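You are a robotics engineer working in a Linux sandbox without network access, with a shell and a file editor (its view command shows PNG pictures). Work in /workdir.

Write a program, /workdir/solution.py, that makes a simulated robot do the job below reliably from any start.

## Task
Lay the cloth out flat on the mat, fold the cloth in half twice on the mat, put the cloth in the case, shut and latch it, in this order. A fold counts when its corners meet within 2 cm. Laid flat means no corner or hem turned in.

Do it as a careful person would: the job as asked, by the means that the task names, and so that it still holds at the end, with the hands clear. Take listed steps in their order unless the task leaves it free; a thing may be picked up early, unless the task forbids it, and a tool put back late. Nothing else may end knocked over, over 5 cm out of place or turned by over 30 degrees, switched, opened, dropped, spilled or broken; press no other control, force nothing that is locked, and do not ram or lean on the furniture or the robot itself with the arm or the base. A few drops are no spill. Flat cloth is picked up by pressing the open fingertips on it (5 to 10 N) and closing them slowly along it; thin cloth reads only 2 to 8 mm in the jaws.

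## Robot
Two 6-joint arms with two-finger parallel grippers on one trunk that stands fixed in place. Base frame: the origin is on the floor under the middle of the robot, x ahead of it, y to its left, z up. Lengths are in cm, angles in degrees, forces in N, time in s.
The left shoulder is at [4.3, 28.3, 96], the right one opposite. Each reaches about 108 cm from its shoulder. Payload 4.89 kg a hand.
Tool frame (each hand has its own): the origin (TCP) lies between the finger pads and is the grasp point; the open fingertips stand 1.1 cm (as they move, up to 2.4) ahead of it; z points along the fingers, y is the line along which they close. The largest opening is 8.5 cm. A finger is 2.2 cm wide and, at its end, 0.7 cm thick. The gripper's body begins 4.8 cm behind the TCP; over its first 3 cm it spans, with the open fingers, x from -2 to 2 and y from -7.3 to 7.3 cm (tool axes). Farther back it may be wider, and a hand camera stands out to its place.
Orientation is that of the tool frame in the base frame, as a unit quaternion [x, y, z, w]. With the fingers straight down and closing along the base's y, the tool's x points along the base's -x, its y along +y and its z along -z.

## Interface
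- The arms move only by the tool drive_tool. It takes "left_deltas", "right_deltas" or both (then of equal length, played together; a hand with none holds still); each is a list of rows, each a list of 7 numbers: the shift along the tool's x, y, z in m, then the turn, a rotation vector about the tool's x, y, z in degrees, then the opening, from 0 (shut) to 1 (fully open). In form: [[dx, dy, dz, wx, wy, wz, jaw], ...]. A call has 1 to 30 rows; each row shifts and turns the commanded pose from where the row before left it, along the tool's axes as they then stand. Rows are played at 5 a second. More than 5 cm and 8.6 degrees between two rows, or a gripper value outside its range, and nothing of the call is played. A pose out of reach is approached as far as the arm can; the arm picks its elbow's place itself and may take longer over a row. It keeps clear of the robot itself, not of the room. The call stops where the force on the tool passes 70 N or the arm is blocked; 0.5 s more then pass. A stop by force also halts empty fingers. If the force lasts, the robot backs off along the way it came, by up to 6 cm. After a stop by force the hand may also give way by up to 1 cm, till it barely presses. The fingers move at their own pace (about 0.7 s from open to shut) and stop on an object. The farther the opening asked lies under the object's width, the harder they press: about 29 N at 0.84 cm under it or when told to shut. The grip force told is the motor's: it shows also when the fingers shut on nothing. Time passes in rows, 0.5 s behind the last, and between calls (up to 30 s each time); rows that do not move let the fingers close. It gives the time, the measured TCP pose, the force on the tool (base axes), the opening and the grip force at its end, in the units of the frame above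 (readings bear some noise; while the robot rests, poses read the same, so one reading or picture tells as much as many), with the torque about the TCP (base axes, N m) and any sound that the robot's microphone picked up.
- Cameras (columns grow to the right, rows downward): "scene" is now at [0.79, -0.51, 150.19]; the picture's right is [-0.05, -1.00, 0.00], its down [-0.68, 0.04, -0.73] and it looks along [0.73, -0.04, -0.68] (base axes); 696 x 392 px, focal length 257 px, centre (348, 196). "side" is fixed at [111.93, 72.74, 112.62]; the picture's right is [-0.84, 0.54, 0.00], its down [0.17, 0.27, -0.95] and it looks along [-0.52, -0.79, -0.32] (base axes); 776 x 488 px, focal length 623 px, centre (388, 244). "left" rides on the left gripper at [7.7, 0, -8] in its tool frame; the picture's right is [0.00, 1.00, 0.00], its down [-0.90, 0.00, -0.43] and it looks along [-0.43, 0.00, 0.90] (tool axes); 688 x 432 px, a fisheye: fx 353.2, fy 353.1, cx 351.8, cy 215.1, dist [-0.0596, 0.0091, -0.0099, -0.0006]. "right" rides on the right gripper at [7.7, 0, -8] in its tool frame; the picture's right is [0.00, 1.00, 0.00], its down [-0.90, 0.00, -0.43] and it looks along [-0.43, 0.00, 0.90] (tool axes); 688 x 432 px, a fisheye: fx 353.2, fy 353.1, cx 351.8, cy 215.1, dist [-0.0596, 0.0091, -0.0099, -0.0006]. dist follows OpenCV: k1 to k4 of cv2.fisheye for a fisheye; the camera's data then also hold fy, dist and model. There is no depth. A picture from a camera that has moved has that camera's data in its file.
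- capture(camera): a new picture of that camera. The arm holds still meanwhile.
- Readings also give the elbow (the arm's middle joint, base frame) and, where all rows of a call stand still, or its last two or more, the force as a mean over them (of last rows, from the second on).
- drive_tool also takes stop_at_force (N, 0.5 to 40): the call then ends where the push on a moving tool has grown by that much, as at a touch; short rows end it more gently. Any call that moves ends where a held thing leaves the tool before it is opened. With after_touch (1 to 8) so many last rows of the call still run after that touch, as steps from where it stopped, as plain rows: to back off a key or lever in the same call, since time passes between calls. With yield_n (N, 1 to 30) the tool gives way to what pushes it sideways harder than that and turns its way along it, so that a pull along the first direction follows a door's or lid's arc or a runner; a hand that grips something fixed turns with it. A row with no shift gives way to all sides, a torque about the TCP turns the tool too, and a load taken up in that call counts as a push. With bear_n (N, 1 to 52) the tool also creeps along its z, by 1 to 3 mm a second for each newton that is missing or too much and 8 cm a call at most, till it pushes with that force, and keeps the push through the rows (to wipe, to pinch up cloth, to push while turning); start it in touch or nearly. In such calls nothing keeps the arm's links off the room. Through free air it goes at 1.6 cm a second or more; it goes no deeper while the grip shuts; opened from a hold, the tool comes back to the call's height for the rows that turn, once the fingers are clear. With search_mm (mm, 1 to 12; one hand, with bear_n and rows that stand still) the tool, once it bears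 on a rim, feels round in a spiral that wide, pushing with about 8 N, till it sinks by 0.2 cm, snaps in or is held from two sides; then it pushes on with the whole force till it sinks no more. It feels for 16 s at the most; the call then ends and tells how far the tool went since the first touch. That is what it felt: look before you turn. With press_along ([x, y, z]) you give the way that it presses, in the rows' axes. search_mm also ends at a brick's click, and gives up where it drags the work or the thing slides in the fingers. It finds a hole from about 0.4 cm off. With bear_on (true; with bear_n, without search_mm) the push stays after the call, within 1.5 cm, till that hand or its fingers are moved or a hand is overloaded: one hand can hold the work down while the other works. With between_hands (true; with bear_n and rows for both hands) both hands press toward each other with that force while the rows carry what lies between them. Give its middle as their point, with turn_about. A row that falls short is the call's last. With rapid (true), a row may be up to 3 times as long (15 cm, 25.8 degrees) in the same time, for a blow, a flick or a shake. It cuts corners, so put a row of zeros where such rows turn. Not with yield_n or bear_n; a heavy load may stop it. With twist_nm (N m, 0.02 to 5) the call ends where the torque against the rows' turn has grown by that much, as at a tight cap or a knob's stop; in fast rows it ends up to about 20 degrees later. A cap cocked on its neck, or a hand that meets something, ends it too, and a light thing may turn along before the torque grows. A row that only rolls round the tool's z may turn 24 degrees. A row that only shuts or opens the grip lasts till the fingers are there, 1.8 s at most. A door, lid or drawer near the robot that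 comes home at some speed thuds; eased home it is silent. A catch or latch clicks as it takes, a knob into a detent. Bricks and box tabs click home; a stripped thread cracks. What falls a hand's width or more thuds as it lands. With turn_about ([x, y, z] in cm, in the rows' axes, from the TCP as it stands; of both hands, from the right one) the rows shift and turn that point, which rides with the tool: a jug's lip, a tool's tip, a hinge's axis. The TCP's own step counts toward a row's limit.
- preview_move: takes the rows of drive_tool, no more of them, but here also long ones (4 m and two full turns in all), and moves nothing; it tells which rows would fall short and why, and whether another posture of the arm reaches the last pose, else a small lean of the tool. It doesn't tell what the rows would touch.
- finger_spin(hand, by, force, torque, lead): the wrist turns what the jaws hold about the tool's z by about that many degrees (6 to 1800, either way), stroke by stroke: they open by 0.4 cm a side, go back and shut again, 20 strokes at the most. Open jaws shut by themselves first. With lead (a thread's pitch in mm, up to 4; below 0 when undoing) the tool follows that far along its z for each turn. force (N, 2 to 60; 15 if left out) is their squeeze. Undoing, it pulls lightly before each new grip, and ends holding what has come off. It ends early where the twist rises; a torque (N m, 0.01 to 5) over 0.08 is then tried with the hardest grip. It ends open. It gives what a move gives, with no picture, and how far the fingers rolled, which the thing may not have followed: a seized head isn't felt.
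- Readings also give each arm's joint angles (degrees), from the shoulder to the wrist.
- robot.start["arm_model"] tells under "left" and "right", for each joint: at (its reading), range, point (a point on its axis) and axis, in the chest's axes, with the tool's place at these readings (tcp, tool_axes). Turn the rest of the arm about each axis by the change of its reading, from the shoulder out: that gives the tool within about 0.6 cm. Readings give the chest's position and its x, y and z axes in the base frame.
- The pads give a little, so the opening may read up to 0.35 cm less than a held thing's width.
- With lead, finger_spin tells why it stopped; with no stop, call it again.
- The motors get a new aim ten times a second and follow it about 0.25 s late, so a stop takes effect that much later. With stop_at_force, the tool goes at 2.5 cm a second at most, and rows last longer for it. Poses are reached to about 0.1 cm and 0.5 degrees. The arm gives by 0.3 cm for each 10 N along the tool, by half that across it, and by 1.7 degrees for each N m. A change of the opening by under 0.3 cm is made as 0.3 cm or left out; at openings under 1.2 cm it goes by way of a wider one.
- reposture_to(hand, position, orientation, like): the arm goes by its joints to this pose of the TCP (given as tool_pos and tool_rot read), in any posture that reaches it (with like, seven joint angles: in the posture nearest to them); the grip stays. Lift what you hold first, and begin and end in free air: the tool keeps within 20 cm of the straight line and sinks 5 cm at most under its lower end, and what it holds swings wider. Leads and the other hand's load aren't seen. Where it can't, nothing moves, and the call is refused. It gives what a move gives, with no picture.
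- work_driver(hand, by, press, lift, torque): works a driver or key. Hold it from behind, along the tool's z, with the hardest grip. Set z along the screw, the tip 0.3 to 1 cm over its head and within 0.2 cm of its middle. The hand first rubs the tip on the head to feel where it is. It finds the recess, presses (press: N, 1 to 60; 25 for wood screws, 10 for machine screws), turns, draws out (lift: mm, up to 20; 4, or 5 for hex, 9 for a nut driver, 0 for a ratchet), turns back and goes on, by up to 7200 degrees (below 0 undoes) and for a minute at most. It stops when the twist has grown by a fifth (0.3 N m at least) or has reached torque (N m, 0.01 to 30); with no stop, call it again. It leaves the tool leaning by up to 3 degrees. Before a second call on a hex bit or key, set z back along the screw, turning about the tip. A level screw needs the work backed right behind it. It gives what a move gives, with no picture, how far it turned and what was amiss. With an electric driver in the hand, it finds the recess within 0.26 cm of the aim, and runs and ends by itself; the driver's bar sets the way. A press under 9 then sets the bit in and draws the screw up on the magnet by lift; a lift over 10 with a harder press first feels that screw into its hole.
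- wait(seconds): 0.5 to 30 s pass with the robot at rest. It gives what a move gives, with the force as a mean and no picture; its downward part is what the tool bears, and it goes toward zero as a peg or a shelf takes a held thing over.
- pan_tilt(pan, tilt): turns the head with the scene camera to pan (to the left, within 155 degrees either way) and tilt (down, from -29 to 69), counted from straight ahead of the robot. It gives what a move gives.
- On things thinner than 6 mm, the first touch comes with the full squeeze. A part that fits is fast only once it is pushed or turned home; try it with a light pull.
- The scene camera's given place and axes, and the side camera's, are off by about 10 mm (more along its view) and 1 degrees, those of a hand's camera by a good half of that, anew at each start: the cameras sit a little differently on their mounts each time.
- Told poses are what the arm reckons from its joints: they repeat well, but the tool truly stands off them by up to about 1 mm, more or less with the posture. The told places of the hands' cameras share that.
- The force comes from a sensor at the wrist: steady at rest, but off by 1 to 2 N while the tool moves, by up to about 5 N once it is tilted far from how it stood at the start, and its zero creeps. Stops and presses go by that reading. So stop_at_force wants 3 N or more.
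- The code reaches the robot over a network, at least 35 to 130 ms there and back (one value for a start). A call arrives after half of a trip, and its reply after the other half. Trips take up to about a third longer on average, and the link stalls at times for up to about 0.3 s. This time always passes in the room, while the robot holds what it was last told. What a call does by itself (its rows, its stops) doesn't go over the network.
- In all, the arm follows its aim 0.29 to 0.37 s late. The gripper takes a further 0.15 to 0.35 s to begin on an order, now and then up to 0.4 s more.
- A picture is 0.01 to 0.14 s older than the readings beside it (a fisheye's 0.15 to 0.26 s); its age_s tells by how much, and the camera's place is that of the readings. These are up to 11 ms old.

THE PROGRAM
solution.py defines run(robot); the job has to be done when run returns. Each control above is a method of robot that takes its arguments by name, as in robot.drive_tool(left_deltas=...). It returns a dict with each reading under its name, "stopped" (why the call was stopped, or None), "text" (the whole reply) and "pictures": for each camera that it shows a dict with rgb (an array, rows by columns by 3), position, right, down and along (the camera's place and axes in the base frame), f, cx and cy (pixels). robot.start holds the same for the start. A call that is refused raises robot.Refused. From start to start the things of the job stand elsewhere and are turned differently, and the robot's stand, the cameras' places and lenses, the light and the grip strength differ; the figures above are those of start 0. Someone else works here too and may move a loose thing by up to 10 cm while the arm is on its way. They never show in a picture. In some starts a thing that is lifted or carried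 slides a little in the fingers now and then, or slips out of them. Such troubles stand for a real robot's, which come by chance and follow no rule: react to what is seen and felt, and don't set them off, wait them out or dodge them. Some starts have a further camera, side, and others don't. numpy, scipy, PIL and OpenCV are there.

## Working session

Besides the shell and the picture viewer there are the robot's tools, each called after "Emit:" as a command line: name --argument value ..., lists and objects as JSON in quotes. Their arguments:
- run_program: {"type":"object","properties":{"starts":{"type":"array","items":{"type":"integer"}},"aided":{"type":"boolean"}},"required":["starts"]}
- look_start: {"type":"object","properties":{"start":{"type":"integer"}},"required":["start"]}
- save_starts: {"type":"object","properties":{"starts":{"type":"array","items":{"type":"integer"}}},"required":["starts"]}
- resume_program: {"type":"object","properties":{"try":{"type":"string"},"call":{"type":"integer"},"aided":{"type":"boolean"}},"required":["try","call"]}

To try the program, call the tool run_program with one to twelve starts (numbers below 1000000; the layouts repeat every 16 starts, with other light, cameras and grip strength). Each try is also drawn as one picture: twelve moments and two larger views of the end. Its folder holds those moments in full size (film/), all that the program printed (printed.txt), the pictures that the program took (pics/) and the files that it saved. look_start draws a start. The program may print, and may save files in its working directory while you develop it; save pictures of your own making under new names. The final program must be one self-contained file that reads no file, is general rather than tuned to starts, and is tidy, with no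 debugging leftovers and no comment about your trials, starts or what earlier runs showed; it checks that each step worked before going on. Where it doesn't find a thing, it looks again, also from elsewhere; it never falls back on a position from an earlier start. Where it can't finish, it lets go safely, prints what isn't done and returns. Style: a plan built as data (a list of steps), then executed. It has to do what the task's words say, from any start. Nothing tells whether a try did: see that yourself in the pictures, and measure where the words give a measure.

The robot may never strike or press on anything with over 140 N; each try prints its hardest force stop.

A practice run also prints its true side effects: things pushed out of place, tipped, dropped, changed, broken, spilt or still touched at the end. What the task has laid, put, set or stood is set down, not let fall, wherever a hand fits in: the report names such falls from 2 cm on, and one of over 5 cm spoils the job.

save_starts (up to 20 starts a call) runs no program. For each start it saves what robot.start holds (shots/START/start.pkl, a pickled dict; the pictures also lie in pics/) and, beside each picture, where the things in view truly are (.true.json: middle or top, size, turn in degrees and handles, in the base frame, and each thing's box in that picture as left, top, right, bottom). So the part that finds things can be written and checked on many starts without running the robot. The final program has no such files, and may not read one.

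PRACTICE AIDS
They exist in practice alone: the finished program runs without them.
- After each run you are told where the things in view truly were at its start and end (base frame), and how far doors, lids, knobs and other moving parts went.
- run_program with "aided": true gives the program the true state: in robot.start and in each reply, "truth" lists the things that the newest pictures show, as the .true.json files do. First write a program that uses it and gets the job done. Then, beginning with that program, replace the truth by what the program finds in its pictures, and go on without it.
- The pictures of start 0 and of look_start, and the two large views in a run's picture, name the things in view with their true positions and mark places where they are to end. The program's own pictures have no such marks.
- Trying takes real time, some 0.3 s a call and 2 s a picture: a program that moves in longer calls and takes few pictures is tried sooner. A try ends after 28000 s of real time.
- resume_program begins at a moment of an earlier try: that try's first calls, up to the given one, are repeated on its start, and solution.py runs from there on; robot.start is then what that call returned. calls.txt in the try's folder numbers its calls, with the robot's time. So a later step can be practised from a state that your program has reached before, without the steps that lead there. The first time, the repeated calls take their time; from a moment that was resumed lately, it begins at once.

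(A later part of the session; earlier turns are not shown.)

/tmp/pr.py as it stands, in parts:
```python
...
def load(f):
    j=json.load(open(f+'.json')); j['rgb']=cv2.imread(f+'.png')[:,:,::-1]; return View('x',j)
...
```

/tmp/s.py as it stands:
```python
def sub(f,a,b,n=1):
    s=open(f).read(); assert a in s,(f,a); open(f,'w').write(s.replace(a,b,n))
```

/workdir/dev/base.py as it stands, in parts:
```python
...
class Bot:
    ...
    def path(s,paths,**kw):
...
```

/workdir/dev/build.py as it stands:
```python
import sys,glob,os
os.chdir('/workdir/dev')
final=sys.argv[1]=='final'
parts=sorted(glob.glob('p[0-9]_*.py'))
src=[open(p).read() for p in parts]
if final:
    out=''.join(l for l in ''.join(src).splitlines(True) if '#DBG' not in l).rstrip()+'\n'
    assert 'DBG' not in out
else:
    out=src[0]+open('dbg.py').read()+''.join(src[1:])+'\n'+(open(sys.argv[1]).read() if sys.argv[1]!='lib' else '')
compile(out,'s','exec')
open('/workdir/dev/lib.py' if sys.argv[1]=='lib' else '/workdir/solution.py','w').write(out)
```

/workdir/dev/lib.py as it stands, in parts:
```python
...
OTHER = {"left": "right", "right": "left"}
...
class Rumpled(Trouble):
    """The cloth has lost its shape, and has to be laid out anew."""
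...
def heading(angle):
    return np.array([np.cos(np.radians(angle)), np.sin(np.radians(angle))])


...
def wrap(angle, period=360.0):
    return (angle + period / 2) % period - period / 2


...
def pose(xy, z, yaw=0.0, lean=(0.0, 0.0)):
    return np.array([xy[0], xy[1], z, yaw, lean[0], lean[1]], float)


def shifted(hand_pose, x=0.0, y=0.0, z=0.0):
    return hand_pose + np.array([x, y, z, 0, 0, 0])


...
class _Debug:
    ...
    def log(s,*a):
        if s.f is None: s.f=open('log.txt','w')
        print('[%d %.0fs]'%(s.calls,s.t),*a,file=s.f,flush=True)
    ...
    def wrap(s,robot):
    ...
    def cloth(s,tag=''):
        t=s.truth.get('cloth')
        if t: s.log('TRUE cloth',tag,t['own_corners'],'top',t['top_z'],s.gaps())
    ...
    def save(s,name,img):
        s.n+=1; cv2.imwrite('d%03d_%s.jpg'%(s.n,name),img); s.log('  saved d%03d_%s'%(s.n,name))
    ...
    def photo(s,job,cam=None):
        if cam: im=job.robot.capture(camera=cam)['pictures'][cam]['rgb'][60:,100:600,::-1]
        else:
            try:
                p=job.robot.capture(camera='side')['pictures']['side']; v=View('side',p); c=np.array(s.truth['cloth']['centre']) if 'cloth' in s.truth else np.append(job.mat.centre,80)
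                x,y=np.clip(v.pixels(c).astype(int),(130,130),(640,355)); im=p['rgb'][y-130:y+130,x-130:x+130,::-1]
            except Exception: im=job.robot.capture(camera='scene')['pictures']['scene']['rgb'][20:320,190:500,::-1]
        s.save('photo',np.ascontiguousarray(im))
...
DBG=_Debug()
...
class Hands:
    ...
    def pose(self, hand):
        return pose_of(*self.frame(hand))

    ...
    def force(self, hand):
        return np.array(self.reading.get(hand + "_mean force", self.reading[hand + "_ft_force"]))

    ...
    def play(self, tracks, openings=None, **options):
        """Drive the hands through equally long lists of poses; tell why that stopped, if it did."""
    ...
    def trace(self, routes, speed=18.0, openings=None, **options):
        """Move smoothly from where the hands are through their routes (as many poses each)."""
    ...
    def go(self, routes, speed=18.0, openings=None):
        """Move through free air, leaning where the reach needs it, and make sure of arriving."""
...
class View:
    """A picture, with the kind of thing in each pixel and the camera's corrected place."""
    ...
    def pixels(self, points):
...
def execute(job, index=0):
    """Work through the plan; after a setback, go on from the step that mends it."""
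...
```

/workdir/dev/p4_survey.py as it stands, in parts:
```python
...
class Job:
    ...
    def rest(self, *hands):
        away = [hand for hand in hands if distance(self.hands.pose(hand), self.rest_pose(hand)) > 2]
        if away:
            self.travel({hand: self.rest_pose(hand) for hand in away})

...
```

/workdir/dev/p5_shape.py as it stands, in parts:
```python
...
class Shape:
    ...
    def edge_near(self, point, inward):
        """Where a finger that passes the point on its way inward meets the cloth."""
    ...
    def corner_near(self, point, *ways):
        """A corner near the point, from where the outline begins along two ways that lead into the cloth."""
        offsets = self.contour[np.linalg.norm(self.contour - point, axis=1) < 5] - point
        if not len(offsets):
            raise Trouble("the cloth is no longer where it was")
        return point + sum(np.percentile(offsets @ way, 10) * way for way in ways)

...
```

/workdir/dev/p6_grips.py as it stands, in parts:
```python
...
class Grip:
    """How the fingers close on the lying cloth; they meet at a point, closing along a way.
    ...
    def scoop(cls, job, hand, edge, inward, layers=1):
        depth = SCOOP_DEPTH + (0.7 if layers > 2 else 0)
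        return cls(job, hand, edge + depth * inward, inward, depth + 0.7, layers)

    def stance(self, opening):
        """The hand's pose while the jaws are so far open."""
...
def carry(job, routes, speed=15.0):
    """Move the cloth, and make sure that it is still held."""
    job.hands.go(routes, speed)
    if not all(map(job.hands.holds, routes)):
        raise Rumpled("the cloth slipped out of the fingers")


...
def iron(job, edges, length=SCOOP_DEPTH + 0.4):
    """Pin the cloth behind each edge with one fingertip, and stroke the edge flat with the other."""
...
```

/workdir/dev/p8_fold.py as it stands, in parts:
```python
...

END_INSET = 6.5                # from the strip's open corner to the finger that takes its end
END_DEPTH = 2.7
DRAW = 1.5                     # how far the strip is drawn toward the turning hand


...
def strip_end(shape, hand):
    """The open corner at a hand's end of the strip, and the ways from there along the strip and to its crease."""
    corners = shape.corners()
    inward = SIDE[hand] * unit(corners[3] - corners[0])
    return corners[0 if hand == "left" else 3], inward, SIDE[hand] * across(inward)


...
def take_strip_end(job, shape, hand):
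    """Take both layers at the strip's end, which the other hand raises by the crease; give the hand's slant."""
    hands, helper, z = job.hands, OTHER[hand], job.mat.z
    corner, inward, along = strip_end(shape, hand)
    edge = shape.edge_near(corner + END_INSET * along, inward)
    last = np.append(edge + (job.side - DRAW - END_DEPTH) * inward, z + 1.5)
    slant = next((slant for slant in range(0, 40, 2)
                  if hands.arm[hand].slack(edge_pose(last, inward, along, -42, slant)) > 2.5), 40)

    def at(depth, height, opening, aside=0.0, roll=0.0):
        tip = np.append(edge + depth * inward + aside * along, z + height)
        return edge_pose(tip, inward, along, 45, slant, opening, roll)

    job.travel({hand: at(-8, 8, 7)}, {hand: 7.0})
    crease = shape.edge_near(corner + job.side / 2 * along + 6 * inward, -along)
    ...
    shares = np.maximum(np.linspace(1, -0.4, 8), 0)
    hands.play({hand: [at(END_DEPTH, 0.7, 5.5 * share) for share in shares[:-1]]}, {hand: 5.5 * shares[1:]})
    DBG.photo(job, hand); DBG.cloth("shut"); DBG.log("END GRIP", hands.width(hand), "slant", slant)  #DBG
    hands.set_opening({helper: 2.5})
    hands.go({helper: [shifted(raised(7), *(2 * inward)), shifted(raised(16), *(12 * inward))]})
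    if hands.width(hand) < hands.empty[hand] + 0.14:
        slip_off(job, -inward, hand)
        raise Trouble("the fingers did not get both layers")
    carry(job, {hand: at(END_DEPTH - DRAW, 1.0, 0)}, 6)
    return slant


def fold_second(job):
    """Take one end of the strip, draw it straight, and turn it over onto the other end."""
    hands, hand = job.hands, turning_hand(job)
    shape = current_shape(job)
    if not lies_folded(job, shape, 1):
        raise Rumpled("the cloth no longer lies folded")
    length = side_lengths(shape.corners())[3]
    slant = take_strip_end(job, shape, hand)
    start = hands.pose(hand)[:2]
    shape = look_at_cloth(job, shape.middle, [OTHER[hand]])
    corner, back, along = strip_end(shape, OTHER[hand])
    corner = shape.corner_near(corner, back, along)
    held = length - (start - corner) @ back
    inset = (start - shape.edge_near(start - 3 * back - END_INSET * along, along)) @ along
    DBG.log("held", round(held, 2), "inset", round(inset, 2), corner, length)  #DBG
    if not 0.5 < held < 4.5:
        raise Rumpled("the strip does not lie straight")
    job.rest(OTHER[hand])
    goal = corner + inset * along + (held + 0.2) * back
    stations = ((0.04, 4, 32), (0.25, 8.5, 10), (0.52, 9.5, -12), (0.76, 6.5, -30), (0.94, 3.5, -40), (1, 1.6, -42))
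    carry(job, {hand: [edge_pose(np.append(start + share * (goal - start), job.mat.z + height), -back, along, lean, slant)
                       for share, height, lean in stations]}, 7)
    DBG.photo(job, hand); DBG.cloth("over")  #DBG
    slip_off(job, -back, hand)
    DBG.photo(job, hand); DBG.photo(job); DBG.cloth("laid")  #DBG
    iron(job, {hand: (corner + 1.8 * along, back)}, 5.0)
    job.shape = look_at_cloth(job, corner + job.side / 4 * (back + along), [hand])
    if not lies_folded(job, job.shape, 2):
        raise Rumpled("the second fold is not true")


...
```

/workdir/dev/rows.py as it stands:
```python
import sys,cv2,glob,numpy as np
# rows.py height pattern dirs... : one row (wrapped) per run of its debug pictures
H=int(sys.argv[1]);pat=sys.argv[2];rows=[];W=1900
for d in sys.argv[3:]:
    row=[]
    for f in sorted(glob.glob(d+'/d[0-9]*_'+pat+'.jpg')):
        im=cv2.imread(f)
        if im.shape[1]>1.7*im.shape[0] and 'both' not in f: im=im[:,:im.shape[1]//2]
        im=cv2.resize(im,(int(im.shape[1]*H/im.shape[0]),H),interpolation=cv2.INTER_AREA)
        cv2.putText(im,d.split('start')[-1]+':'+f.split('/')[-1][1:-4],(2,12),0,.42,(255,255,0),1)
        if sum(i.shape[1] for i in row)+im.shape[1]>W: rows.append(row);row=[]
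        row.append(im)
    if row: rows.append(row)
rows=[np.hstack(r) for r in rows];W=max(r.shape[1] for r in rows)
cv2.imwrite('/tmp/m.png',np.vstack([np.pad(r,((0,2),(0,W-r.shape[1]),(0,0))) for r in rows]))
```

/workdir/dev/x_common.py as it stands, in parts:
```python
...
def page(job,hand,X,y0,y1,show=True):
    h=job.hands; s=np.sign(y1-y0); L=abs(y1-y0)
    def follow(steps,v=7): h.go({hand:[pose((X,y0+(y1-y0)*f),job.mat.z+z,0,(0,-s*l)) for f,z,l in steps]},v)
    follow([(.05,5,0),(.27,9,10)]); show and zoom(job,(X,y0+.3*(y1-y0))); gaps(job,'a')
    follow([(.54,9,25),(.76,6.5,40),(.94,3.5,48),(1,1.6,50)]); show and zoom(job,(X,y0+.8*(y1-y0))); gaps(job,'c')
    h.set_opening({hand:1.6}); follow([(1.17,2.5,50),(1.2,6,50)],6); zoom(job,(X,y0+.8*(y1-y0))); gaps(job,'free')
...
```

```bash
cd /workdir && python3 dev/rows.py 260 '*' runs/070_start9 runs/071_start9; for r in 070 071; do cut -c1-250 runs/${r}_start9/log.txt | grep -v "  view\|saved" | tail -32; done
```

```text
[526 926s]   drive  l [ 72.4   6.1  76.2 -15.3  28.5 -40.1] w7.00 F[-0.4 -0.1  1.4] | r [75.   7.1 79.2 95.5 -2.3 24.7] w0.20 F[ 2.4 -1.7 -0.4]  
[526 926s] TRUE cloth in [[68.7, -15.7, 74.3], [67.5, -15.3, 74.7], [65.4, 11.3, 75.4], [65.4, 11.0, 75.2]] top 82.6 d01,12,23,30,02,13=[ 1.3 26.7  0.4 26.9 27.2 26.4] open 0.43
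[527 928s]   drive  l [ 71.7   6.1  76.6  -0.4  28.5 -39.8] w7.00 F[ 2.6 -0.4  4.2] | r [76.3  7.2 75.2 95.6 -2.3 24.8] w0.20 F[ 2.5 -1.7  0. ]  
[528 930s]   drive  l [ 67.5   6.5  76.5  15.2  28.6 -39.9] w5.52 F[2.4 2.3 3.6] | r [76.3  7.2 75.2 95.5 -2.3 24.7] w0.20 F[ 2.4 -1.8 -0.2]  
[529 930s] TRUE cloth slid [[68.7, -15.7, 74.3], [67.6, -15.3, 74.7], [64.5, 8.9, 77.6], [64.2, 8.7, 76.6]] top 79.0 d01,12,23,30,02,13=[ 1.2 24.6  1.1 24.9 25.2 24.3] open 0.46
[530 933s]   drive  l [ 67.2   8.5  74.9  14.7  28.1 -40.6] w0.28 F[ 1.5 -5.9  7. ] | r [76.3  7.2 75.2 95.5 -2.3 24.7] w0.20 F[ 2.8 -1.6 -0.3]  
[531 933s] TRUE cloth shut [[68.7, -15.7, 74.3], [67.6, -15.3, 74.6], [64.4, 10.2, 76.9], [63.9, 9.6, 76.3]] top 79.0 d01,12,23,30,02,13=[ 1.2 25.8  1.  25.8 26.4 25.2] open 0.47
[531 933s] END GRIP 0.28 slant 22
[532 934s]   drive  l [ 67.2   8.5  74.9  14.7  28.1 -40.6] w0.28 F[ 1.2 -5.9  6.9] | r [76.3  7.2 75.2 95.9 -2.5 24.8] w2.48 F[ 2.7 -2.  -0.3]  
[533 936s]   drive  l [ 67.1   8.5  74.9  14.7  28.1 -40.6] w0.28 F[ 1.  -4.6  6.9] | r [74.1 -5.  90.1 95.4 -2.2 24.9] w2.48 F[ 3.  -1.3 -0.3]  
[534 938s]   drive  l [ 67.   10.4  74.9  14.9  28.5 -39.5] w0.28 F[-0.2 -0.7  1.2] | r [74.1 -5.  90.1 95.5 -2.2 24.8] w2.48 F[ 3.  -1.  -0.4]  
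[535 942s]   drive  l [ 67.1  10.4  74.9  15.   28.5 -39.3] w0.28 F[-0.5 -0.5  0.8] | r [ 68.6 -14.7 110.2   0.1  -0.1   0.3] w8.53 F[ 0.1  0.9 -0.3]  
[538 945s]   drive  l [ 67.1  10.4  74.9  15.   28.5 -39.3] w0.28 F[-0.4 -0.8  1.2] | r [ 66.3  -2.7 110.1   0.1   0.   -0.1] w8.53 F[-0.5  0.7 -0.7]  
[540 945s] TRUE cloth look [[68.1, -14.5, 74.3], [66.3, -13.4, 74.7], [64.3, 12.1, 77.0], [63.7, 11.5, 76.4]] top 77.3 d01,12,23,30,02,13=[ 2.1 25.7  1.  26.5 27.  25.1] open 0.50
[540 945s] area 383
[540 945s] held 1.96 inset 2.52 [ 66.45 -14.68] 26.989135599923337
[541 950s]   drive  l [ 67.1  10.4  74.9  15.   28.5 -39.3] w0.28 F[-0.5 -0.6  1. ] | r [ 50.  -47.  109.1   0.1   0.    0. ] w8.53 F[-0.2  0.8  0.1]  
[542 956s]   drive  l [ 68.9 -12.3  75.8  -5.4  22.   41.1] w0.20 F[1.1 0.3 2.1] | r [ 50.  -47.  109.1   0.1  -0.1  -0.1] w8.53 F[ 0.   0.5 -0.3]  
[543 956s] TRUE cloth over [[68.1, -14.5, 74.3], [66.7, -14.0, 74.5], [66.4, -14.2, 77.7], [65.7, -13.8, 77.3]] top 78.0 d01,12,23,30,02,13=[1.5 3.2 0.9 3.9 3.8 3. ] open 0.26
[544 957s]   drive  l [ 68.8 -12.3  75.7  -5.4  22.   41.1] w1.59 F[1.  0.1 1.7] | r [ 50.  -46.9 109.1   0.1  -0.1  -0.1] w8.53 F[-0.2  0.8 -0.1]  
[545 960s]   drive  l [ 69.1 -17.4  80.8  -5.7  27.4  35.5] w1.59 F[0.5 0.1 1.4] | r [ 50.  -46.9 109.1   0.1  -0.1  -0.1] w8.53 F[-0.2  0.9 -0.1]  
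[547 960s] TRUE cloth laid [[68.1, -14.5, 74.3], [66.7, -14.0, 74.4], [66.8, -15.9, 74.3], [66.1, -14.8, 74.3]] top 76.3 d01,12,23,30,02,13=[1.5 1.9 1.3 2.  1.9 1. ] open 0.27
[548 963s]   drive  l [68.  -9.6 75.   3.1  0.2 -0.3] w0.00 F[-0.1  0.1 -0.1] | r [ 50.  -46.9 109.1   0.1  -0.1  -0.1] w8.53 F[-0.2  0.2 -0.4]  
[549 965s]   drive {'bear_n': 7} l [68.1 -9.6 74.4  3.   0.4 -0.3] w0.00 F[-1.4  1.1  5. ] | r [ 50.  -46.9 109.2   0.1   0.   -0.1] w8.53 F[-0.3  0.5 -0.2]  
[550 967s]   drive {'bear_n': 7} l [ 68.2 -11.9  74.1   2.9   0.5   0. ] w4.80 F[-1.7  3.4  9.9] | r [ 50.  -46.9 109.2   0.1   0.   -0.1] w8.53 F[-0.4  0.5 -0.3]  
[551 968s]   drive  l [ 68.2 -11.9  78.7   2.9   0.5  -0.2] w4.72 F[-0.2  0.3 -0.5] | r [ 50.  -46.9 109.1   0.1  -0.1  -0.1] w8.53 F[-0.2  0.4  0. ]  
[552 972s]   drive  l [ 67.9   5.4 110.2   0.3   0.1   0.1] w8.53 F[-0.3 -0.4 -0.7] | r [ 50.  -46.9 109.1   0.1  -0.1  -0.1] w8.53 F[-0.1  0.2 -0.2]  
[555 975s]   drive  l [ 65.9  -6.6 110.2  -0.1   0.1  -0.3] w8.53 F[ 0.1  0.6 -0.1] | r [ 50.  -47.  109.1   0.1  -0.1  -0.1] w8.53 F[-0.1  0.6 -0.2]  
[557 975s] TRUE cloth look [[68.1, -14.5, 74.3], [66.7, -14.0, 74.3], [66.6, -16.0, 74.3], [65.8, -14.9, 74.3]] top 76.2 d01,12,23,30,02,13=[1.5 2.  1.4 2.3 2.1 1.3] open 0.28
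[557 975s] area 207
[557 975s] folded? 2 [0.95 0.07 0.91 1.41] gaps [0.63 0.55 1.15 0.97] out 0.68
[557 975s] STEP put the cloth in the case
[526 926s]   drive  l [ 72.3   6.5  76.3 -15.2  28.4 -40. ] w7.00 F[-0.5  0.1  0.8] | r [75.   7.1 79.2 95.7 -2.6 25. ] w0.16 F[ 2.7 -2.2 -0.3]  
[526 926s] TRUE cloth in [[68.7, -15.7, 74.3], [67.6, -15.3, 74.7], [65.4, 11.2, 75.4], [65.4, 11.0, 75.2]] top 82.6 d01,12,23,30,02,13=[ 1.2 26.6  0.3 26.9 27.1 26.4] open 0.43
[527 929s]   drive  l [ 71.7   6.4  76.6  -0.6  28.5 -40. ] w7.00 F[1.6 0.6 4.1] | r [76.3  7.2 75.1 95.7 -2.3 24.8] w0.16 F[ 1.9 -2.   0.3]  
[528 931s]   drive  l [ 66.6   6.8  76.5  15.3  28.7 -39.9] w5.52 F[2.4 0.  2.8] | r [76.3  7.2 75.1 95.7 -2.3 24.8] w0.16 F[ 2.2 -2.   0.3]  
[529 931s] TRUE cloth slid [[68.7, -15.7, 74.3], [67.6, -15.3, 74.7], [64.7, 8.7, 77.5], [64.5, 8.8, 76.6]] top 78.7 d01,12,23,30,02,13=[ 1.2 24.3  0.9 25.  24.9 24.4] open 0.46
[530 933s]   drive  l [ 66.1   8.7  75.1  14.9  28.2 -40.7] w0.20 F[-0.2 -5.7  8.8] | r [76.3  7.2 75.1 95.7 -2.3 24.8] w0.16 F[ 2.3 -1.8 -0.3]  
[531 933s] TRUE cloth shut [[68.7, -15.7, 74.3], [67.6, -15.3, 74.6], [64.4, 10.2, 76.7], [63.9, 9.9, 76.3]] top 78.8 d01,12,23,30,02,13=[ 1.2 25.8  0.7 26.1 26.4 25.5] open 0.47
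[531 933s] END GRIP 0.2 slant 22
[532 935s]   drive  l [ 66.1   8.7  75.1  14.9  28.2 -40.7] w0.20 F[-0.1 -5.7  8.7] | r [76.3  7.2 75.1 95.7 -2.3 24.8] w2.48 F[ 2.2 -1.9 -0.2]  
[533 937s]   drive  l [ 66.1   8.8  75.1  14.8  28.2 -40.8] w0.20 F[-0.1 -4.8  8.8] | r [74.3 -5.1 90.1 95.7 -2.8 25. ] w2.48 F[ 2.8 -1.7 -0.6]  
[534 938s]   drive  l [ 66.   10.5  75.1  14.8  28.6 -39.8] w0.20 F[-0.6 -5.1  8.3] | r [74.3 -5.1 90.1 95.7 -2.8 25. ] w2.48 F[ 2.7 -1.4 -0.5]  
[535 943s]   drive  l [ 66.   10.5  75.1  14.8  28.5 -39.9] w0.20 F[-0.3 -5.   9.7] | r [ 68.4 -14.7 110.2   0.3   0.3   0.1] w8.53 F[-0.3  1.  -0.8]  
[538 946s]   drive  l [ 66.   10.5  75.1  14.8  28.5 -39.9] w0.20 F[-0.1 -5.4  9.6] | r [ 66.4  -2.6 110.1  -0.1  -0.1  -0.5] w8.53 F[-0.3  0.1  0.2]  
[540 946s] TRUE cloth look [[68.0, -14.4, 74.3], [66.9, -13.9, 74.6], [64.2, 11.9, 76.7], [63.8, 11.7, 76.4]] top 77.1 d01,12,23,30,02,13=[ 1.2 26.   0.5 26.5 26.7 25.8] open 0.49
[540 946s] area 382
[540 946s] held 1.74 inset 1.79 [ 67.06 -14.73] 26.950168914580413
[541 951s]   drive  l [ 66.   10.5  75.1  14.8  28.5 -39.9] w0.20 F[-0.3 -4.9  9.6] | r [ 50.  -47.  109.2  -0.1   0.    0. ] w8.53 F[-0.4  0.3  0.2]  
[542 957s]   drive  l [ 68.6 -12.3  75.2  -2.1  19.6  42.4] w0.20 F[0.6 1.7 5.1] | r [ 50.  -47.  109.1  -0.1   0.    0. ] w8.53 F[0.  0.8 0.1]  
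[543 957s] TRUE cloth over [[68.0, -14.3, 74.3], [67.4, -14.5, 74.4], [67.2, -13.9, 76.6], [66.7, -13.8, 76.6]] top 77.2 d01,12,23,30,02,13=[0.6 2.3 0.5 2.7 2.5 2.4] open 0.25
[544 958s]   drive  l [ 68.6 -12.4  75.1  -2.1  19.8  42.4] w1.64 F[1.  0.9 4.7] | r [ 50.  -47.  109.1  -0.1   0.    0. ] w8.53 F[-0.1  0.8  0.2]  
[545 961s]   drive  l [ 69.2 -17.4  80.1  -1.7  27.4  34.7] w1.59 F[1.4 0.1 1.1] | r [ 50.  -47.  109.1  -0.1   0.    0. ] w8.53 F[-0.1  0.8  0.4]  
[547 961s] TRUE cloth laid [[68.0, -14.3, 74.3], [68.3, -17.6, 74.3], [67.7, -17.4, 74.3], [67.0, -16.1, 74.3]] top 76.6 d01,12,23,30,02,13=[3.3 0.6 1.5 2.1 3.1 2. ] open 0.27
[548 964s]   drive  l [68.3 -9.5 75.1  6.8 -0.1  0.1] w0.00 F[ 0.1  0.  -0.2] | r [ 50.  -47.  109.1  -0.1   0.    0. ] w8.53 F[-0.6  0.5  0.6]  
[549 966s]   drive {'bear_n': 7} l [68.3 -9.5 74.4  6.8 -0.1  0.1] w0.00 F[-1.5  0.7  4.6] | r [ 50.  -47.  109.2  -0.1   0.    0. ] w8.53 F[-0.5  0.6  0.5]  
[550 968s]   drive {'bear_n': 7} l [ 68.6 -11.8  74.1   6.5   0.2   0.2] w4.80 F[-1.1  2.6  6.7] | r [ 50.  -47.  109.1  -0.1   0.    0. ] w8.53 F[-0.3  0.5  0.6]  
[551 969s]   drive  l [ 68.6 -11.8  78.7   6.7   0.1   0. ] w4.76 F[ 0.   0.6 -0.6] | r [ 50.  -47.  109.1  -0.1   0.    0. ] w8.53 F[-0.7  0.7  0.5]  
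[552 973s]   drive  l [ 68.    5.7 110.1   0.1  -0.3  -0. ] w8.53 F[-0.5 -0.2 -0.1] | r [ 50.  -47.  109.1  -0.1   0.    0. ] w8.53 F[-0.4  0.6  0.2]  
[555 976s]   drive  l [ 66.   -6.2 110.1   0.1   0.2   0.1] w8.53 F[-0.2  0.  -0.1] | r [ 50.  -47.  109.1  -0.1   0.    0. ] w8.53 F[-0.4  0.7  0.4]  
[557 976s] TRUE cloth look [[68.0, -14.3, 74.3], [68.3, -17.6, 74.3], [67.7, -17.3, 74.3], [67.4, -16.8, 74.3]] top 76.6 d01,12,23,30,02,13=[3.3 0.7 0.6 2.6 3.  1.2] open 0.27
[557 976s] area 206
[557 976s] folded? 2 [0.73 0.5  1.02 1.26] gaps [1.46 0.16 1.49 0.22] out 0.34
[557 976s] STEP put the cloth in the case
```

View /tmp/m.png

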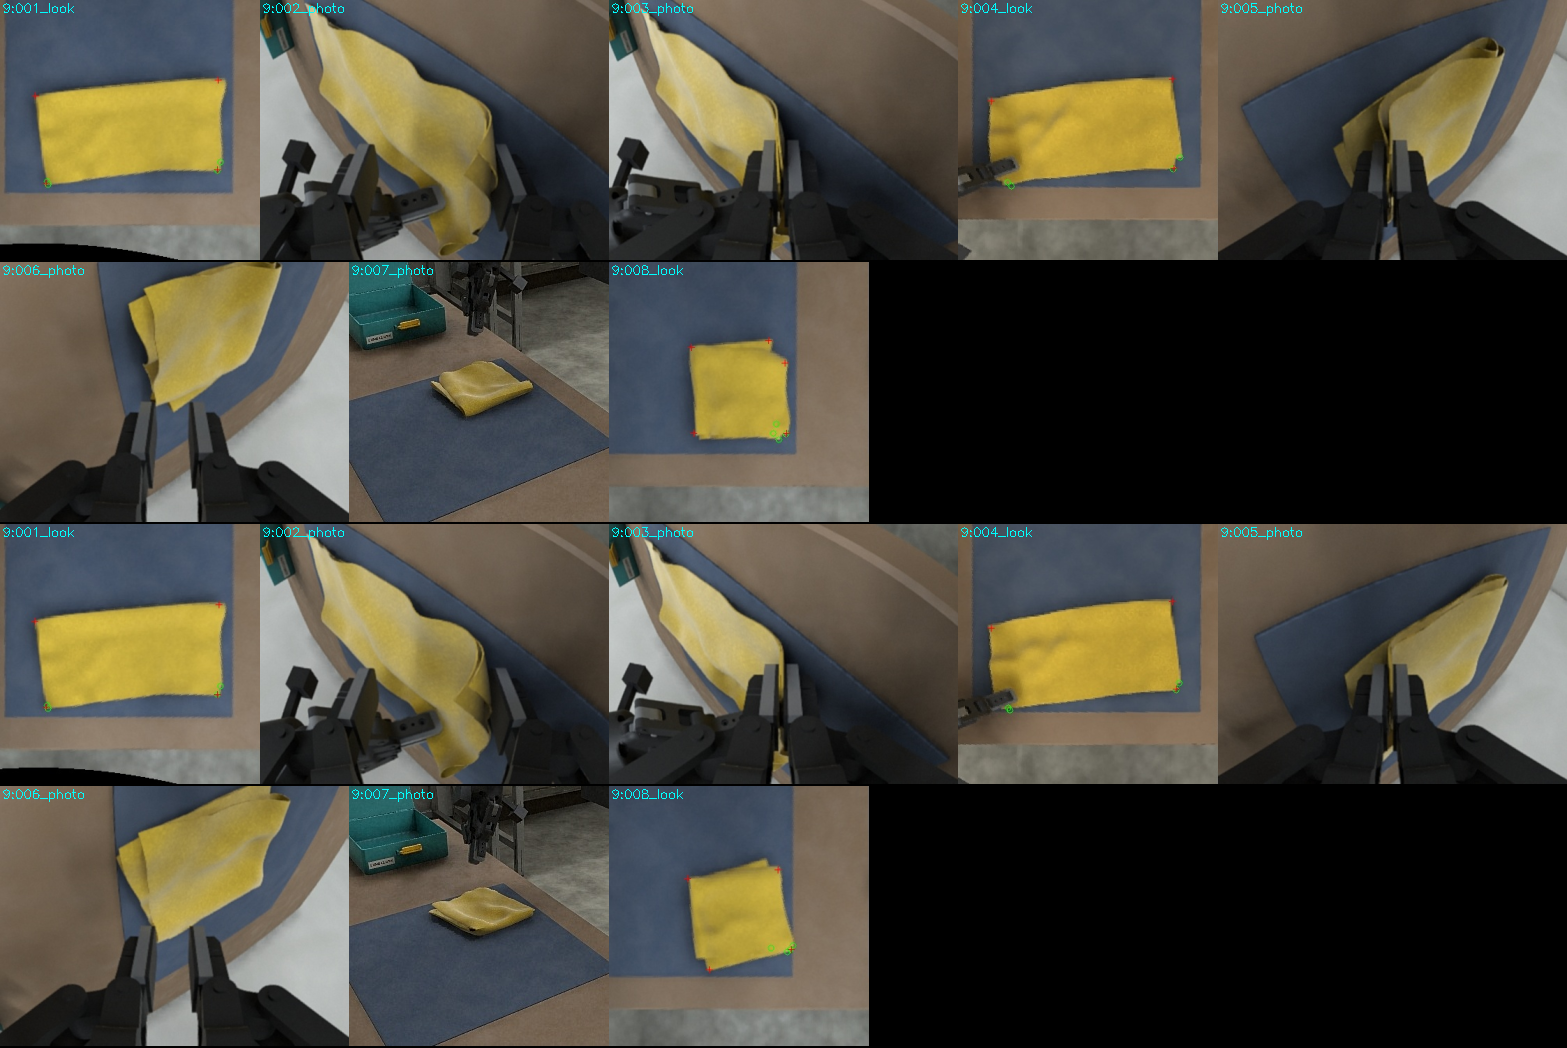

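```bash
cd /workdir/dev && cat > /tmp/ed.py <<'EOF'
import sys; sys.path.insert(0,'/tmp')
from s import sub
f='p8_fold.py'
sub(f,'''END_INSET = 6.5                # from the strip's open corner to the finger that takes its end
END_DEPTH = 2.7
DRAW = 1.5                     # how far the strip is drawn toward the turning hand
''','''END_INSET = 1.4                # from the strip's open corner to the finger that takes its end
END_DEPTH = 2.6                # how far that finger reaches under the end
''')
sub(f,'''    corner, inward, along = strip_end(shape, hand)
    edge = shape.edge_near(corner + END_INSET * along, inward)
    last = np.append(edge + (job.side - DRAW - END_DEPTH) * inward, z + 1.5)
''','''    corner, inward, along = strip_end(shape, hand)
    edge = shape.corner_near(corner, inward, along) + END_INSET * along
    last = np.append(edge + (job.side - END_DEPTH) * inward, z + 1.5)
''')
sub(f,'''    carry(job, {hand: at(END_DEPTH - DRAW, 1.0, 0)}, 6)
''','''    carry(job, {hand: at(END_DEPTH, 2.0, 0)}, 6)
''')
sub(f,'''    """Take one end of the strip, draw it straight, and turn it over onto the other end."""''','''    """Take one end of the strip and turn it over onto the other end, like a page."""''')
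sub(f,'''    held = length - (start - corner) @ back
    inset = (start - shape.edge_near(start - 3 * back - END_INSET * along, along)) @ along
    DBG.log("held", round(held, 2), "inset", round(inset, 2), corner, length)  #DBG
    if not 0.5 < held < 4.5:
        raise Rumpled("the strip does not lie straight")
    job.rest(OTHER[hand])
    goal = corner + inset * along + (held + 0.2) * back
''','''    DBG.log("held", round(length - (start - corner) @ back, 2), "inset", round((start - shape.edge_near(start - 3 * back - END_INSET * along, along)) @ along, 2), corner, length, start)  #DBG
    if abs(length - END_DEPTH - (start - corner) @ back) > 2.5:
        raise Rumpled("the strip does not lie straight")
    job.rest(OTHER[hand])
    goal = corner + (END_INSET + 0.85) * along + (END_DEPTH + 0.65) * back
''')
sub(f,'(1, 1.6, -42))','(1, 1.8, -42))')
sub(f,'''    iron(job, {hand: (corner + 1.8 * along, back)}, 5.0)
''','')
sub(f,'DBG.photo(job, hand); DBG.cloth("over")','DBG.photo(job, hand); DBG.cloth("over"); DBG.log("goal", goal, hands.pose(hand), hands.force(hand))')
EOF
python3 /tmp/ed.py && cat e31.py; cat > e41.py <<'EOF'
def run(robot):
    job=DBG.load(DBG.wrap(robot),'/workdir/runs/036_start9/state_3_472.pkl'); DBG.most=2; DBG.stop_at=5
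    execute(job,3)
EOF
python3 build.py e41.py; nproc
```

```text
def run(robot):
    job=DBG.load(DBG.wrap(robot),'/workdir/runs/036_start9/state_3_472.pkl'); DBG.most=1
    execute(job,3)
2
```

Emit:
resume_program --try "036_start9" --call 472 --aided true

```text
start 9: the program ran to its end; ended at 932 s after 58 calls; force stops 0; side effects: none; picture: runs/072_start9/film.png
truly, at the start (base frame, cm): cloth middle [74.1, 30.3, 75.8], its own corners [[79.9, 36.4, 74.1], [78.1, 28.0, 74.1], [64.4, 23.9, 74.1], [77.8, 30.4, 77.0]], 24% lying open; mat top [81.0, 0.0, 74.2], turned -90.0 degrees; case top [87.2, -32.0, 74.4], turned 165.0 degrees; case lid middle [83.7, -44.7, 88.7], turned to 112.0 degrees (shut 0.0, open 112.0); case middle [87.3, -31.6, 76.9], turned 165.0 degrees; case latch middle [90.2, -21.1, 78.4], turned to 75.0 degrees (shut 0.0, open 75.0)
truly, at the end (base frame, cm): cloth middle [73.9, -1.1, 74.5], its own corners [[69.0, -15.2, 74.3], [69.4, -14.4, 75.5], [67.4, 12.4, 75.1], [66.6, 11.4, 75.6]], 49% lying open; mat top [81.0, 0.0, 74.2], turned -90.0 degrees; case top [76.0, -45.0, 74.4], turned 180.0 degrees; case latch middle [76.0, -33.7, 78.4], turned to 75.0 degrees (shut 0.0, open 75.0)
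truly, parts that move: case lid turns from 0 (shut) to 112 (open) degrees: 112 at the start, 112 to 112 on the way, 112 at the end; case latch turns from 0 (shut) to 75 (open) degrees: 75 at the start, 75 to 75 on the way, 75 at the end
Setback in 'fold the cloth again': the fingers did not get hold of the cloth.
Setback in 'fold the cloth again': the cloth no longer lies folded.
```

```bash
cd /workdir; python3 dev/rows.py 260 '*' runs/072_start9; cut -c1-250 runs/072_start9/log.txt | grep -v "  view\|saved"
```

```text
[472 0s] STEP fold the cloth once
[473 832s]   drive  l [ 50.   47.  109.1   0.3   0.   -0.3] w8.48 F[ 0.  -0.9 -0.2] | r [ 50.  -47.1 109.    0.1   0.2  -0.1] w8.53 F[-1.2  1.4 -0.5]  
[477 838s]   drive  l [ 77.3  12.5 110.1  -0.2  -0.   -0.1] w8.48 F[-0.6  0.  -0.1] | r [ 77.7 -13.5 110.1  -0.3  -0.   -0.3] w8.53 F[-0.1  1.1 -0.4]  
[480 838s] TRUE cloth look [[91.7, -16.0, 74.4], [65.4, -12.8, 75.8], [66.8, 13.5, 74.9], [94.1, 10.9, 74.3]] top 75.8 d01,12,23,30,02,13=[26.5 26.4 27.4 27.  38.6 37.3] open 0.99
[480 838s] area 752
[480 838s] flat? [27.38 27.41 27.02 27.4 ] [39.09 38.13] gaps [0.02 0.62 0.61 0.55] hem 0.59 over -1.3
[481 845s]   drive  l [ 68.1  12.4  84.  -93.9   0.9   0.4] w7.00 F[-0.5  0.4 -0.4] | r [ 66.6 -12.4  84.   86.4   0.9   0.1] w7.04 F[-0.9  0.8 -0.2]  
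[484 845s]   edge left [67.  12.4] [-0.3   0.05]
[484 845s]   edge right [ 65.4 -12.4] [-0.27 -0.04]
[485 848s]   drive  l [ 67.8  12.4  74.7 -93.4   0.9  -0.3] w3.80 F[-0.4  0.2 -0.1] | r [ 66.2 -12.5  74.6  86.4   0.9   0.1] w3.84 F[-0.6  0.2  0. ]  
[486 850s]   drive {'bear_n': 20, 'bear_on': True} l [ 68.   12.3  74.  -93.3   1.2  -0.1] w3.92 F[-2.8  1.4 15. ] | r [ 66.5 -12.5  74.   86.4   1.2   0. ] w3.92 F[-1.9 -0.7 15.6]  
[486 850s]   landed [(np.float64(0.04), [0.06, 0.06, 0.0]), (np.float64(0.03), [-0.19, 0.02, -0.01])]
[487 854s]   drive {'bear_n': 20, 'bear_on': True} l [ 69.6  12.3  74.2 -93.8   4.   -0.1] w0.20 F[-8.4  5.  19. ] | r [ 67.9 -12.5  74.2  86.7   3.8  -0.2] w0.16 F[-9.8  3.6 19.3]  
[488 855s]   drive  l [ 69.7  12.2  74.7 -93.9   3.9  -0.3] w0.16 F[-0.9  0.  -0.4] | r [ 68.  -12.6  74.8  86.6   3.9  -0.3] w0.16 F[-1.   1.9 -0.3]  
[488 855s] GRIP [('left', 1, 3.8, array([69.8, 12.2]), 0.16, True), ('right', 1, 3.8, array([ 68.2, -12.6]), 0.16, True)]
[489 859s]   drive  l [ 75.5  12.4 102.2 -90.2  -0.2  -0.2] w0.16 F[-0.8 -1.1  0.1] | r [ 75.5 -12.5 102.1  89.6  -0.3   0.2] w0.16 F[-0.3  2.3  0. ]  
[490 862s]   drive  l [ 60.6  12.3 101.6 -90.2 -19.7   0. ] w0.16 F[-0.2 -0.4 -0.8] | r [ 60.6 -12.5 101.6  90.  -19.9   0. ] w0.16 F[0.2 2.2 0.2]  
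[491 862s] TRUE cloth hanging [[62.0, -14.9, 77.5], [61.3, -11.7, 103.6], [61.0, 13.4, 102.6], [61.0, 11.7, 76.6]] top 103.7 d01,12,23,30,02,13=[26.3 25.1 26.1 26.6 37.8 35.7] open 0.11
[491 862s] hand z 101.57648162951683
[492 867s]   drive  l [ 91.   12.5  79.1 -89.8  -0.2   0.1] w0.16 F[-0.3 -1.5 -0.3] | r [ 91.1 -12.4  79.3  89.8   0.2  -0. ] w0.16 F[-0.8  2.5 -0.2]  
[493 870s]   drive  l [ 78.5  12.4  83.6 -90.2   8.2   0.1] w0.16 F[-0.3 -0.8 -0.3] | r [ 78.5 -12.5  83.6  89.9   7.8  -0.2] w0.16 F[-0.1  1.4 -0.9]  
[496 870s] TRUE cloth half laid [[68.9, -15.2, 74.3], [78.3, -11.7, 85.7], [78.4, 13.4, 84.7], [67.4, 11.5, 75.6]] top 85.7 d01,12,23,30,02,13=[15.2 25.1 14.4 26.8 31.9 27.6] open 0.56
[496 870s] ends [ 66.94  11.16  68.84 -15.14]
[497 874s]   drive  l [ 68.8  10.6  75.6 -85.7  49.7   3.6] w0.16 F[ 0.6 -0.8  2.4] | r [ 72.3 -14.1  75.7  94.6  49.8   3.9] w0.16 F[-0.9  0.8 -2.2]  
[498 876s]   drive  l [ 68.8  10.6  75.6 -85.7  49.6   3.5] w1.56 F[ 0.6 -0.   2.4] | r [ 72.2 -14.2  75.7  94.6  49.8   3.9] w1.64 F[-1.  -0.3 -2. ]  
[499 878s]   drive  l [ 63.7  10.2  80.6 -85.7  49.6   3.5] w1.56 F[ 0.3 -0.3  1.3] | r [ 67.2 -14.5  80.6  94.6  49.8   3.9] w1.64 F[-0.7 -0.4 -2.2]  
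[500 878s] TRUE cloth laid [[68.9, -15.2, 74.3], [69.6, -14.2, 75.9], [66.9, 11.3, 75.3], [66.6, 11.4, 75.7]] top 75.9 d01,12,23,30,02,13=[ 2.  25.6  0.5 26.7 26.6 25.8] open 0.52
[500 878s] held [1.68 3.63]
[501 881s]   drive  l [ 70.6  10.7  75.1 -85.8   0.3   0.3] w0.00 F[-0.2  0.1 -0.3] | r [ 72.3 -14.2  75.1  94.    0.3   0. ] w0.00 F[-0.8  0.7  0.2]  
[502 883s]   drive {'bear_n': 7} l [ 70.5  10.6  74.3 -85.8   0.3   0.3] w0.00 F[-1.1  0.4  4.1] | r [ 72.3 -14.2  74.3  94.    0.4   0.1] w0.00 F[-1.5  0.4  4.4]  
[503 885s]   drive {'bear_n': 7} l [ 69.2  10.6  74.2 -85.5   0.6   0. ] w3.25 F[2.4 0.7 5.9] | r [ 70.9 -14.2  74.2  94.    0.5   0.2] w3.25 F[2.3 0.1 5.9]  
[504 886s]   drive  l [ 68.9  10.6  78.7 -85.7   0.1   0.1] w3.20 F[-0.3 -0.5 -0.6] | r [ 70.7 -14.2  78.8  94.    0.1   0.1] w3.20 F[-0.5  0.9 -0.6]  
[505 891s]   drive  l [ 69.6  11.4 110.2  -0.2   0.3   0.5] w8.53 F[-0.5  0.1 -0.5] | r [ 69.6 -14.5 110.2   0.1   0.1  -0.1] w8.53 F[-0.2  0.3 -0.7]  
[508 891s] TRUE cloth look [[68.9, -15.2, 74.3], [69.0, -14.6, 75.6], [66.4, 11.7, 75.4], [66.3, 11.5, 75.2]] top 75.7 d01,12,23,30,02,13=[ 1.4 26.4  0.3 26.8 27.  26.2] open 0.51
[508 891s] area 384
[508 891s] folded? 1 [0.01 1.38 0.19 0.14] gaps [0.28 0.09 0.22 0.13] out 0.25
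[508 891s] STEP fold the cloth again
[508 891s] folded? 1 [0.01 1.38 0.19 0.14] gaps [0.28 0.09 0.22 0.13] out 0.25
[509 896s]   drive  l [ 67.4  16.9  84.   17.3  32.8 -38.4] w7.00 F[ 0.4 -0.1  0.8] | r [ 69.6 -14.5 110.2   0.1   0.1  -0.1] w8.53 F[-0.3  0.4 -0.8]  
[510 901s]   drive  l [ 67.4  16.9  84.   17.3  32.8 -38.4] w7.00 F[0.4 0.4 0.7] | r [79.3  7.  84.1 95.6 -2.  -0. ] w7.04 F[-0.6  1.1  0.2]  
[512 901s]   edge right [80.4  7.1] [-0.07  0.2 ]
[513 904s]   drive  l [ 67.4  16.9  84.   17.3  32.8 -38.5] w7.00 F[0.4 0.1 0.5] | r [79.2  7.2 74.7 95.6 -1.9 -0.4] w3.84 F[-0.3  0.8  0.1]  
[514 906s]   drive {'bear_n': 20, 'bear_on': True} l [ 67.3  16.9  84.1  17.3  32.8 -38.5] w7.00 F[0.2 0.3 0.6] | r [79.2  7.2 74.  95.6 -1.8 -0.3] w3.92 F[-2.4 -1.1 15.2]  
[514 906s]   landed [(np.float64(0.02), [-0.13, 0.05, 0.02])]
[515 910s]   drive {'bear_n': 20, 'bear_on': True} l [ 67.4  16.9  84.1  17.3  32.8 -38.5] w7.00 F[0.2 0.3 0.6] | r [77.9  7.1 74.2 95.6 -2.5 -0.2] w0.36 F[12.4  2.5 18.8]  
[516 911s]   drive  l [ 67.4  16.9  84.   17.3  32.8 -38.4] w7.00 F[0.3 0.4 0.7] | r [77.2  7.1 74.5 95.6 -3.9 -0.2] w0.00 F[ 0.3  0.9 -0.3] stopped in row 2 (right hand): the held thing left the tool; the commanded pose is now the 
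[516 911s] GRIP [('right', 2, 3.8, array([77.2,  7. ]), 0.0, False)]
[517 912s]   drive  l [ 67.4  16.9  84.   17.3  32.8 -38.4] w7.00 F[0.1 0.2 0.4] | r [77.2  7.1 74.6 95.6 -4.  -0.2] w0.00 F[-0.5  0.7 -0.2]  
[518 914s]   drive  l [ 67.4  16.9  84.   17.3  32.8 -38.5] w7.00 F[0.2 0.1 0.6] | r [79.1  7.1 74.3 96.  -1.8 -0.3] w3.80 F[-0.9  0.8 -0.4]  
[519 915s]   drive  l [ 67.4  16.9  84.   17.3  32.8 -38.5] w7.00 F[0.  0.1 0.3] | r [79.1  7.2 79.3 96.  -1.8 -0.3] w3.80 F[-0.3  1.9 -0.3]  
[519 915s] TROUBLE the fingers did not get hold of the cloth
[520 916s]   drive  l [ 67.4  16.9  84.   17.3  32.8 -38.5] w7.00 F[0.1 0.2 0.3] | r [79.1  7.2 79.3 96.  -1.8 -0.3] w3.80 F[-0.1  1.8 -0.5]  
[521 919s]   drive  l [ 67.4  16.9 103.2  17.    0.1   0. ] w7.00 F[-0.2 -0.1 -0.6] | r [ 79.3   7.2 103.1  96.    7.1   4.8] w3.80 F[ 0.  -0.2 -0.8]  
[521 919s] STEP fold the cloth again
[522 924s]   drive  l [ 49.9  46.9 109.2   0.5  -0.3  -0.1] w7.00 F[-0.4 -0.2 -0.4] | r [ 49.8 -46.9 109.   -0.2   0.3   0.3] w3.80 F[-0.3  0.9  0. ]  
[526 929s]   drive  l [ 71.6  12.1 110.1  -0.    0.    0.2] w8.53 F[-0.1 -0.2 -0.3] | r [ 71.8 -13.7 110.   -0.2  -0.   -0.2] w8.53 F[-0.6  0.3 -0.7]  
[529 929s] TRUE cloth look [[69.0, -15.2, 74.3], [69.4, -14.4, 75.5], [67.4, 12.4, 75.1], [66.6, 11.4, 75.6]] top 76.5 d01,12,23,30,02,13=[ 1.5 26.9  1.4 26.7 27.7 26. ] open 0.49
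[529 929s] area 362
[529 929s] folded? 1 [-1.59  0.01  0.69  1.19] gaps [1.22 0.18 0.47 0.25] out 0.74
[529 929s] TROUBLE the cloth no longer lies folded
[530 932s]   drive  l [ 71.6  12.1 110.1  -0.    0.1   0.1] w8.53 F[-0.2 -0.  -0.2] | r [ 71.8 -13.7 110.   -0.2   0.1  -0.1] w8.53 F[-0.7  0.3 -0.7]  
```

View /tmp/m.png

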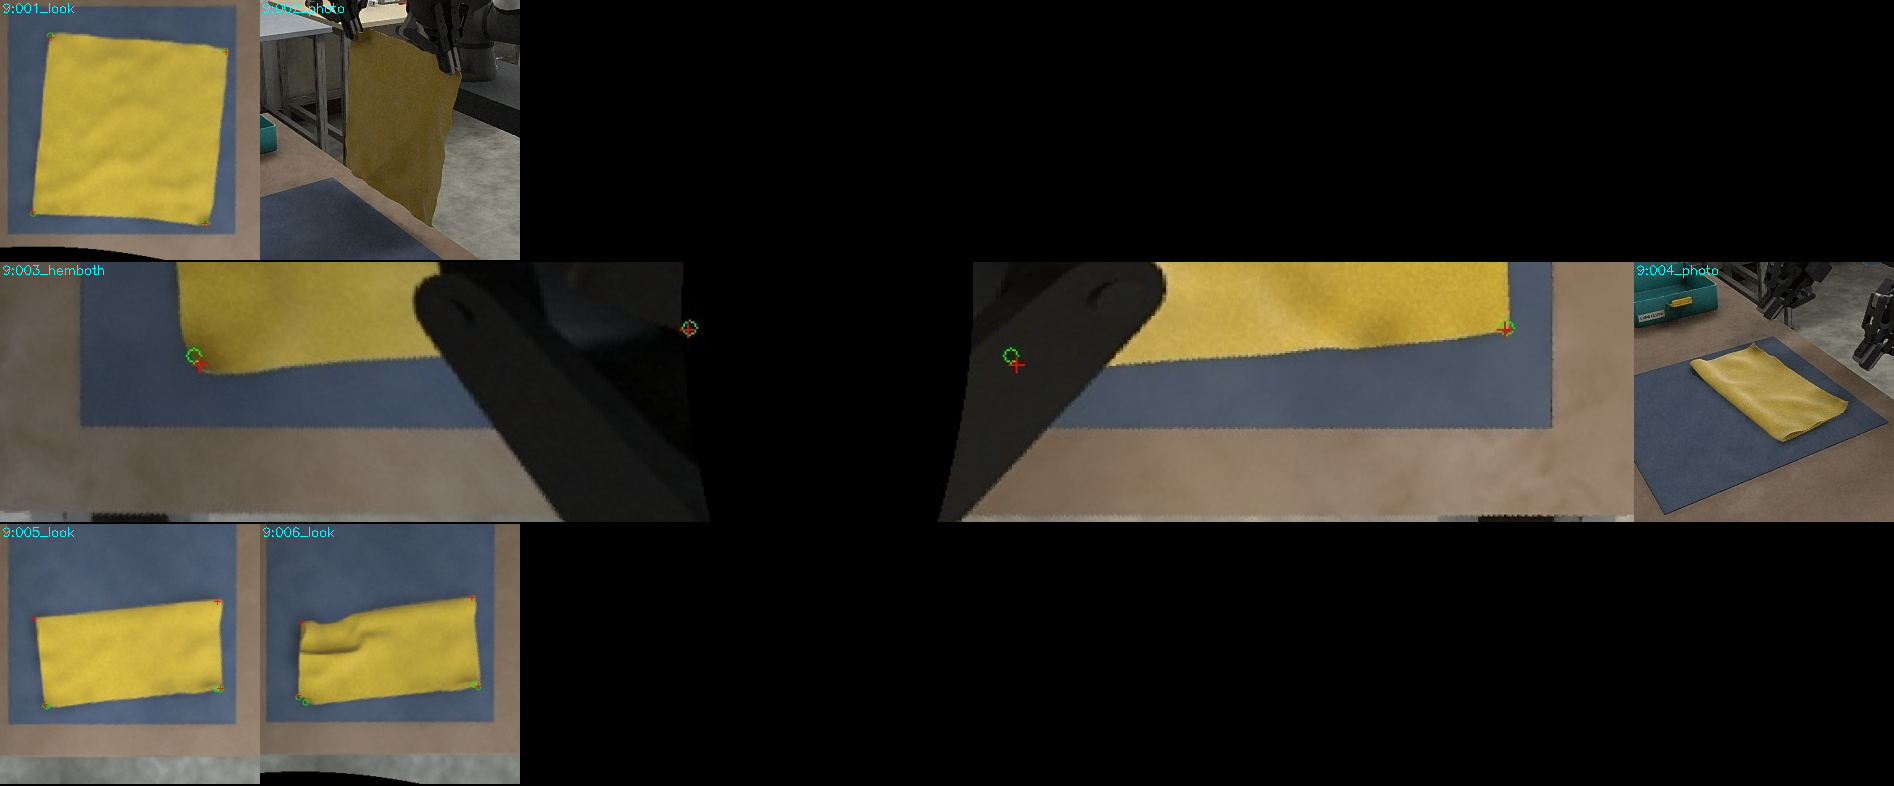

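```bash
cd /workdir/dev && ls ../runs/072_start9/*.pkl && cat > e42.py <<'EOF'
def snap(job,cam,pt,r=90):
    p=job.robot.capture(camera=cam)['pictures'][cam]; v=View(cam,p); x,y=v.pixels(np.asarray(pt)).astype(int)
    im=np.pad(p['rgb'][:,:,::-1],((r,r),(r,r),(0,0)))[y:y+2*r,x:x+2*r]
    DBG.save('snap',cv2.resize(np.ascontiguousarray(im),None,fx=2,fy=2,interpolation=cv2.INTER_CUBIC))
def run(robot):
    job=DBG.load(DBG.wrap(robot),'/workdir/runs/072_start9/state_4_508.pkl'); DBG.calls=512
    hands=job.hands; hands.opening={'left':7.,'right':7.}
    inward=-heading(5.6); edge=np.array([80.33,7.3])
    grip=Grip.scoop(job,'right',edge,inward,2); pt=np.append(edge+2*inward,75)
    hands.go({'left':pose((74,19),77.5,0,(10,-48))},10)
    first=grip.stance(grip.width)
    hands.go({'right':[shifted(first,z=3.5),shifted(first,z=.7)]},openings={'right':grip.width})
    press={"bear_n":20,"bear_on":True}
    snap(job,'left',pt)
    hands.play({'right':[hands.pose('right')]*8},**press)
    snap(job,'left',pt); snap(job,'right',pt,130)
    sunk=hands.pose('right')[2]-first[2]
    shares=np.maximum(np.linspace(0.9,-0.3,13),0)
    for a,b in((0,3),(3,5),(5,7),(7,13)):
        hands.play({'right':[shifted(grip.stance(s*grip.width),z=sunk) for s in shares[a:b]]},{'right':shares[a:b]*grip.width},**press)
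        snap(job,'left',pt); snap(job,'right',pt,130)
    hands.trace({'right':[shifted(hands.pose('right'),z=1.5)]},6)
    snap(job,'left',pt); snap(job,'right',pt,130)
EOF
python3 build.py e42.py
```

```text
../runs/072_start9/state_3_472.pkl
../runs/072_start9/state_4_508.pkl
../runs/072_start9/state_4_521.pkl
```

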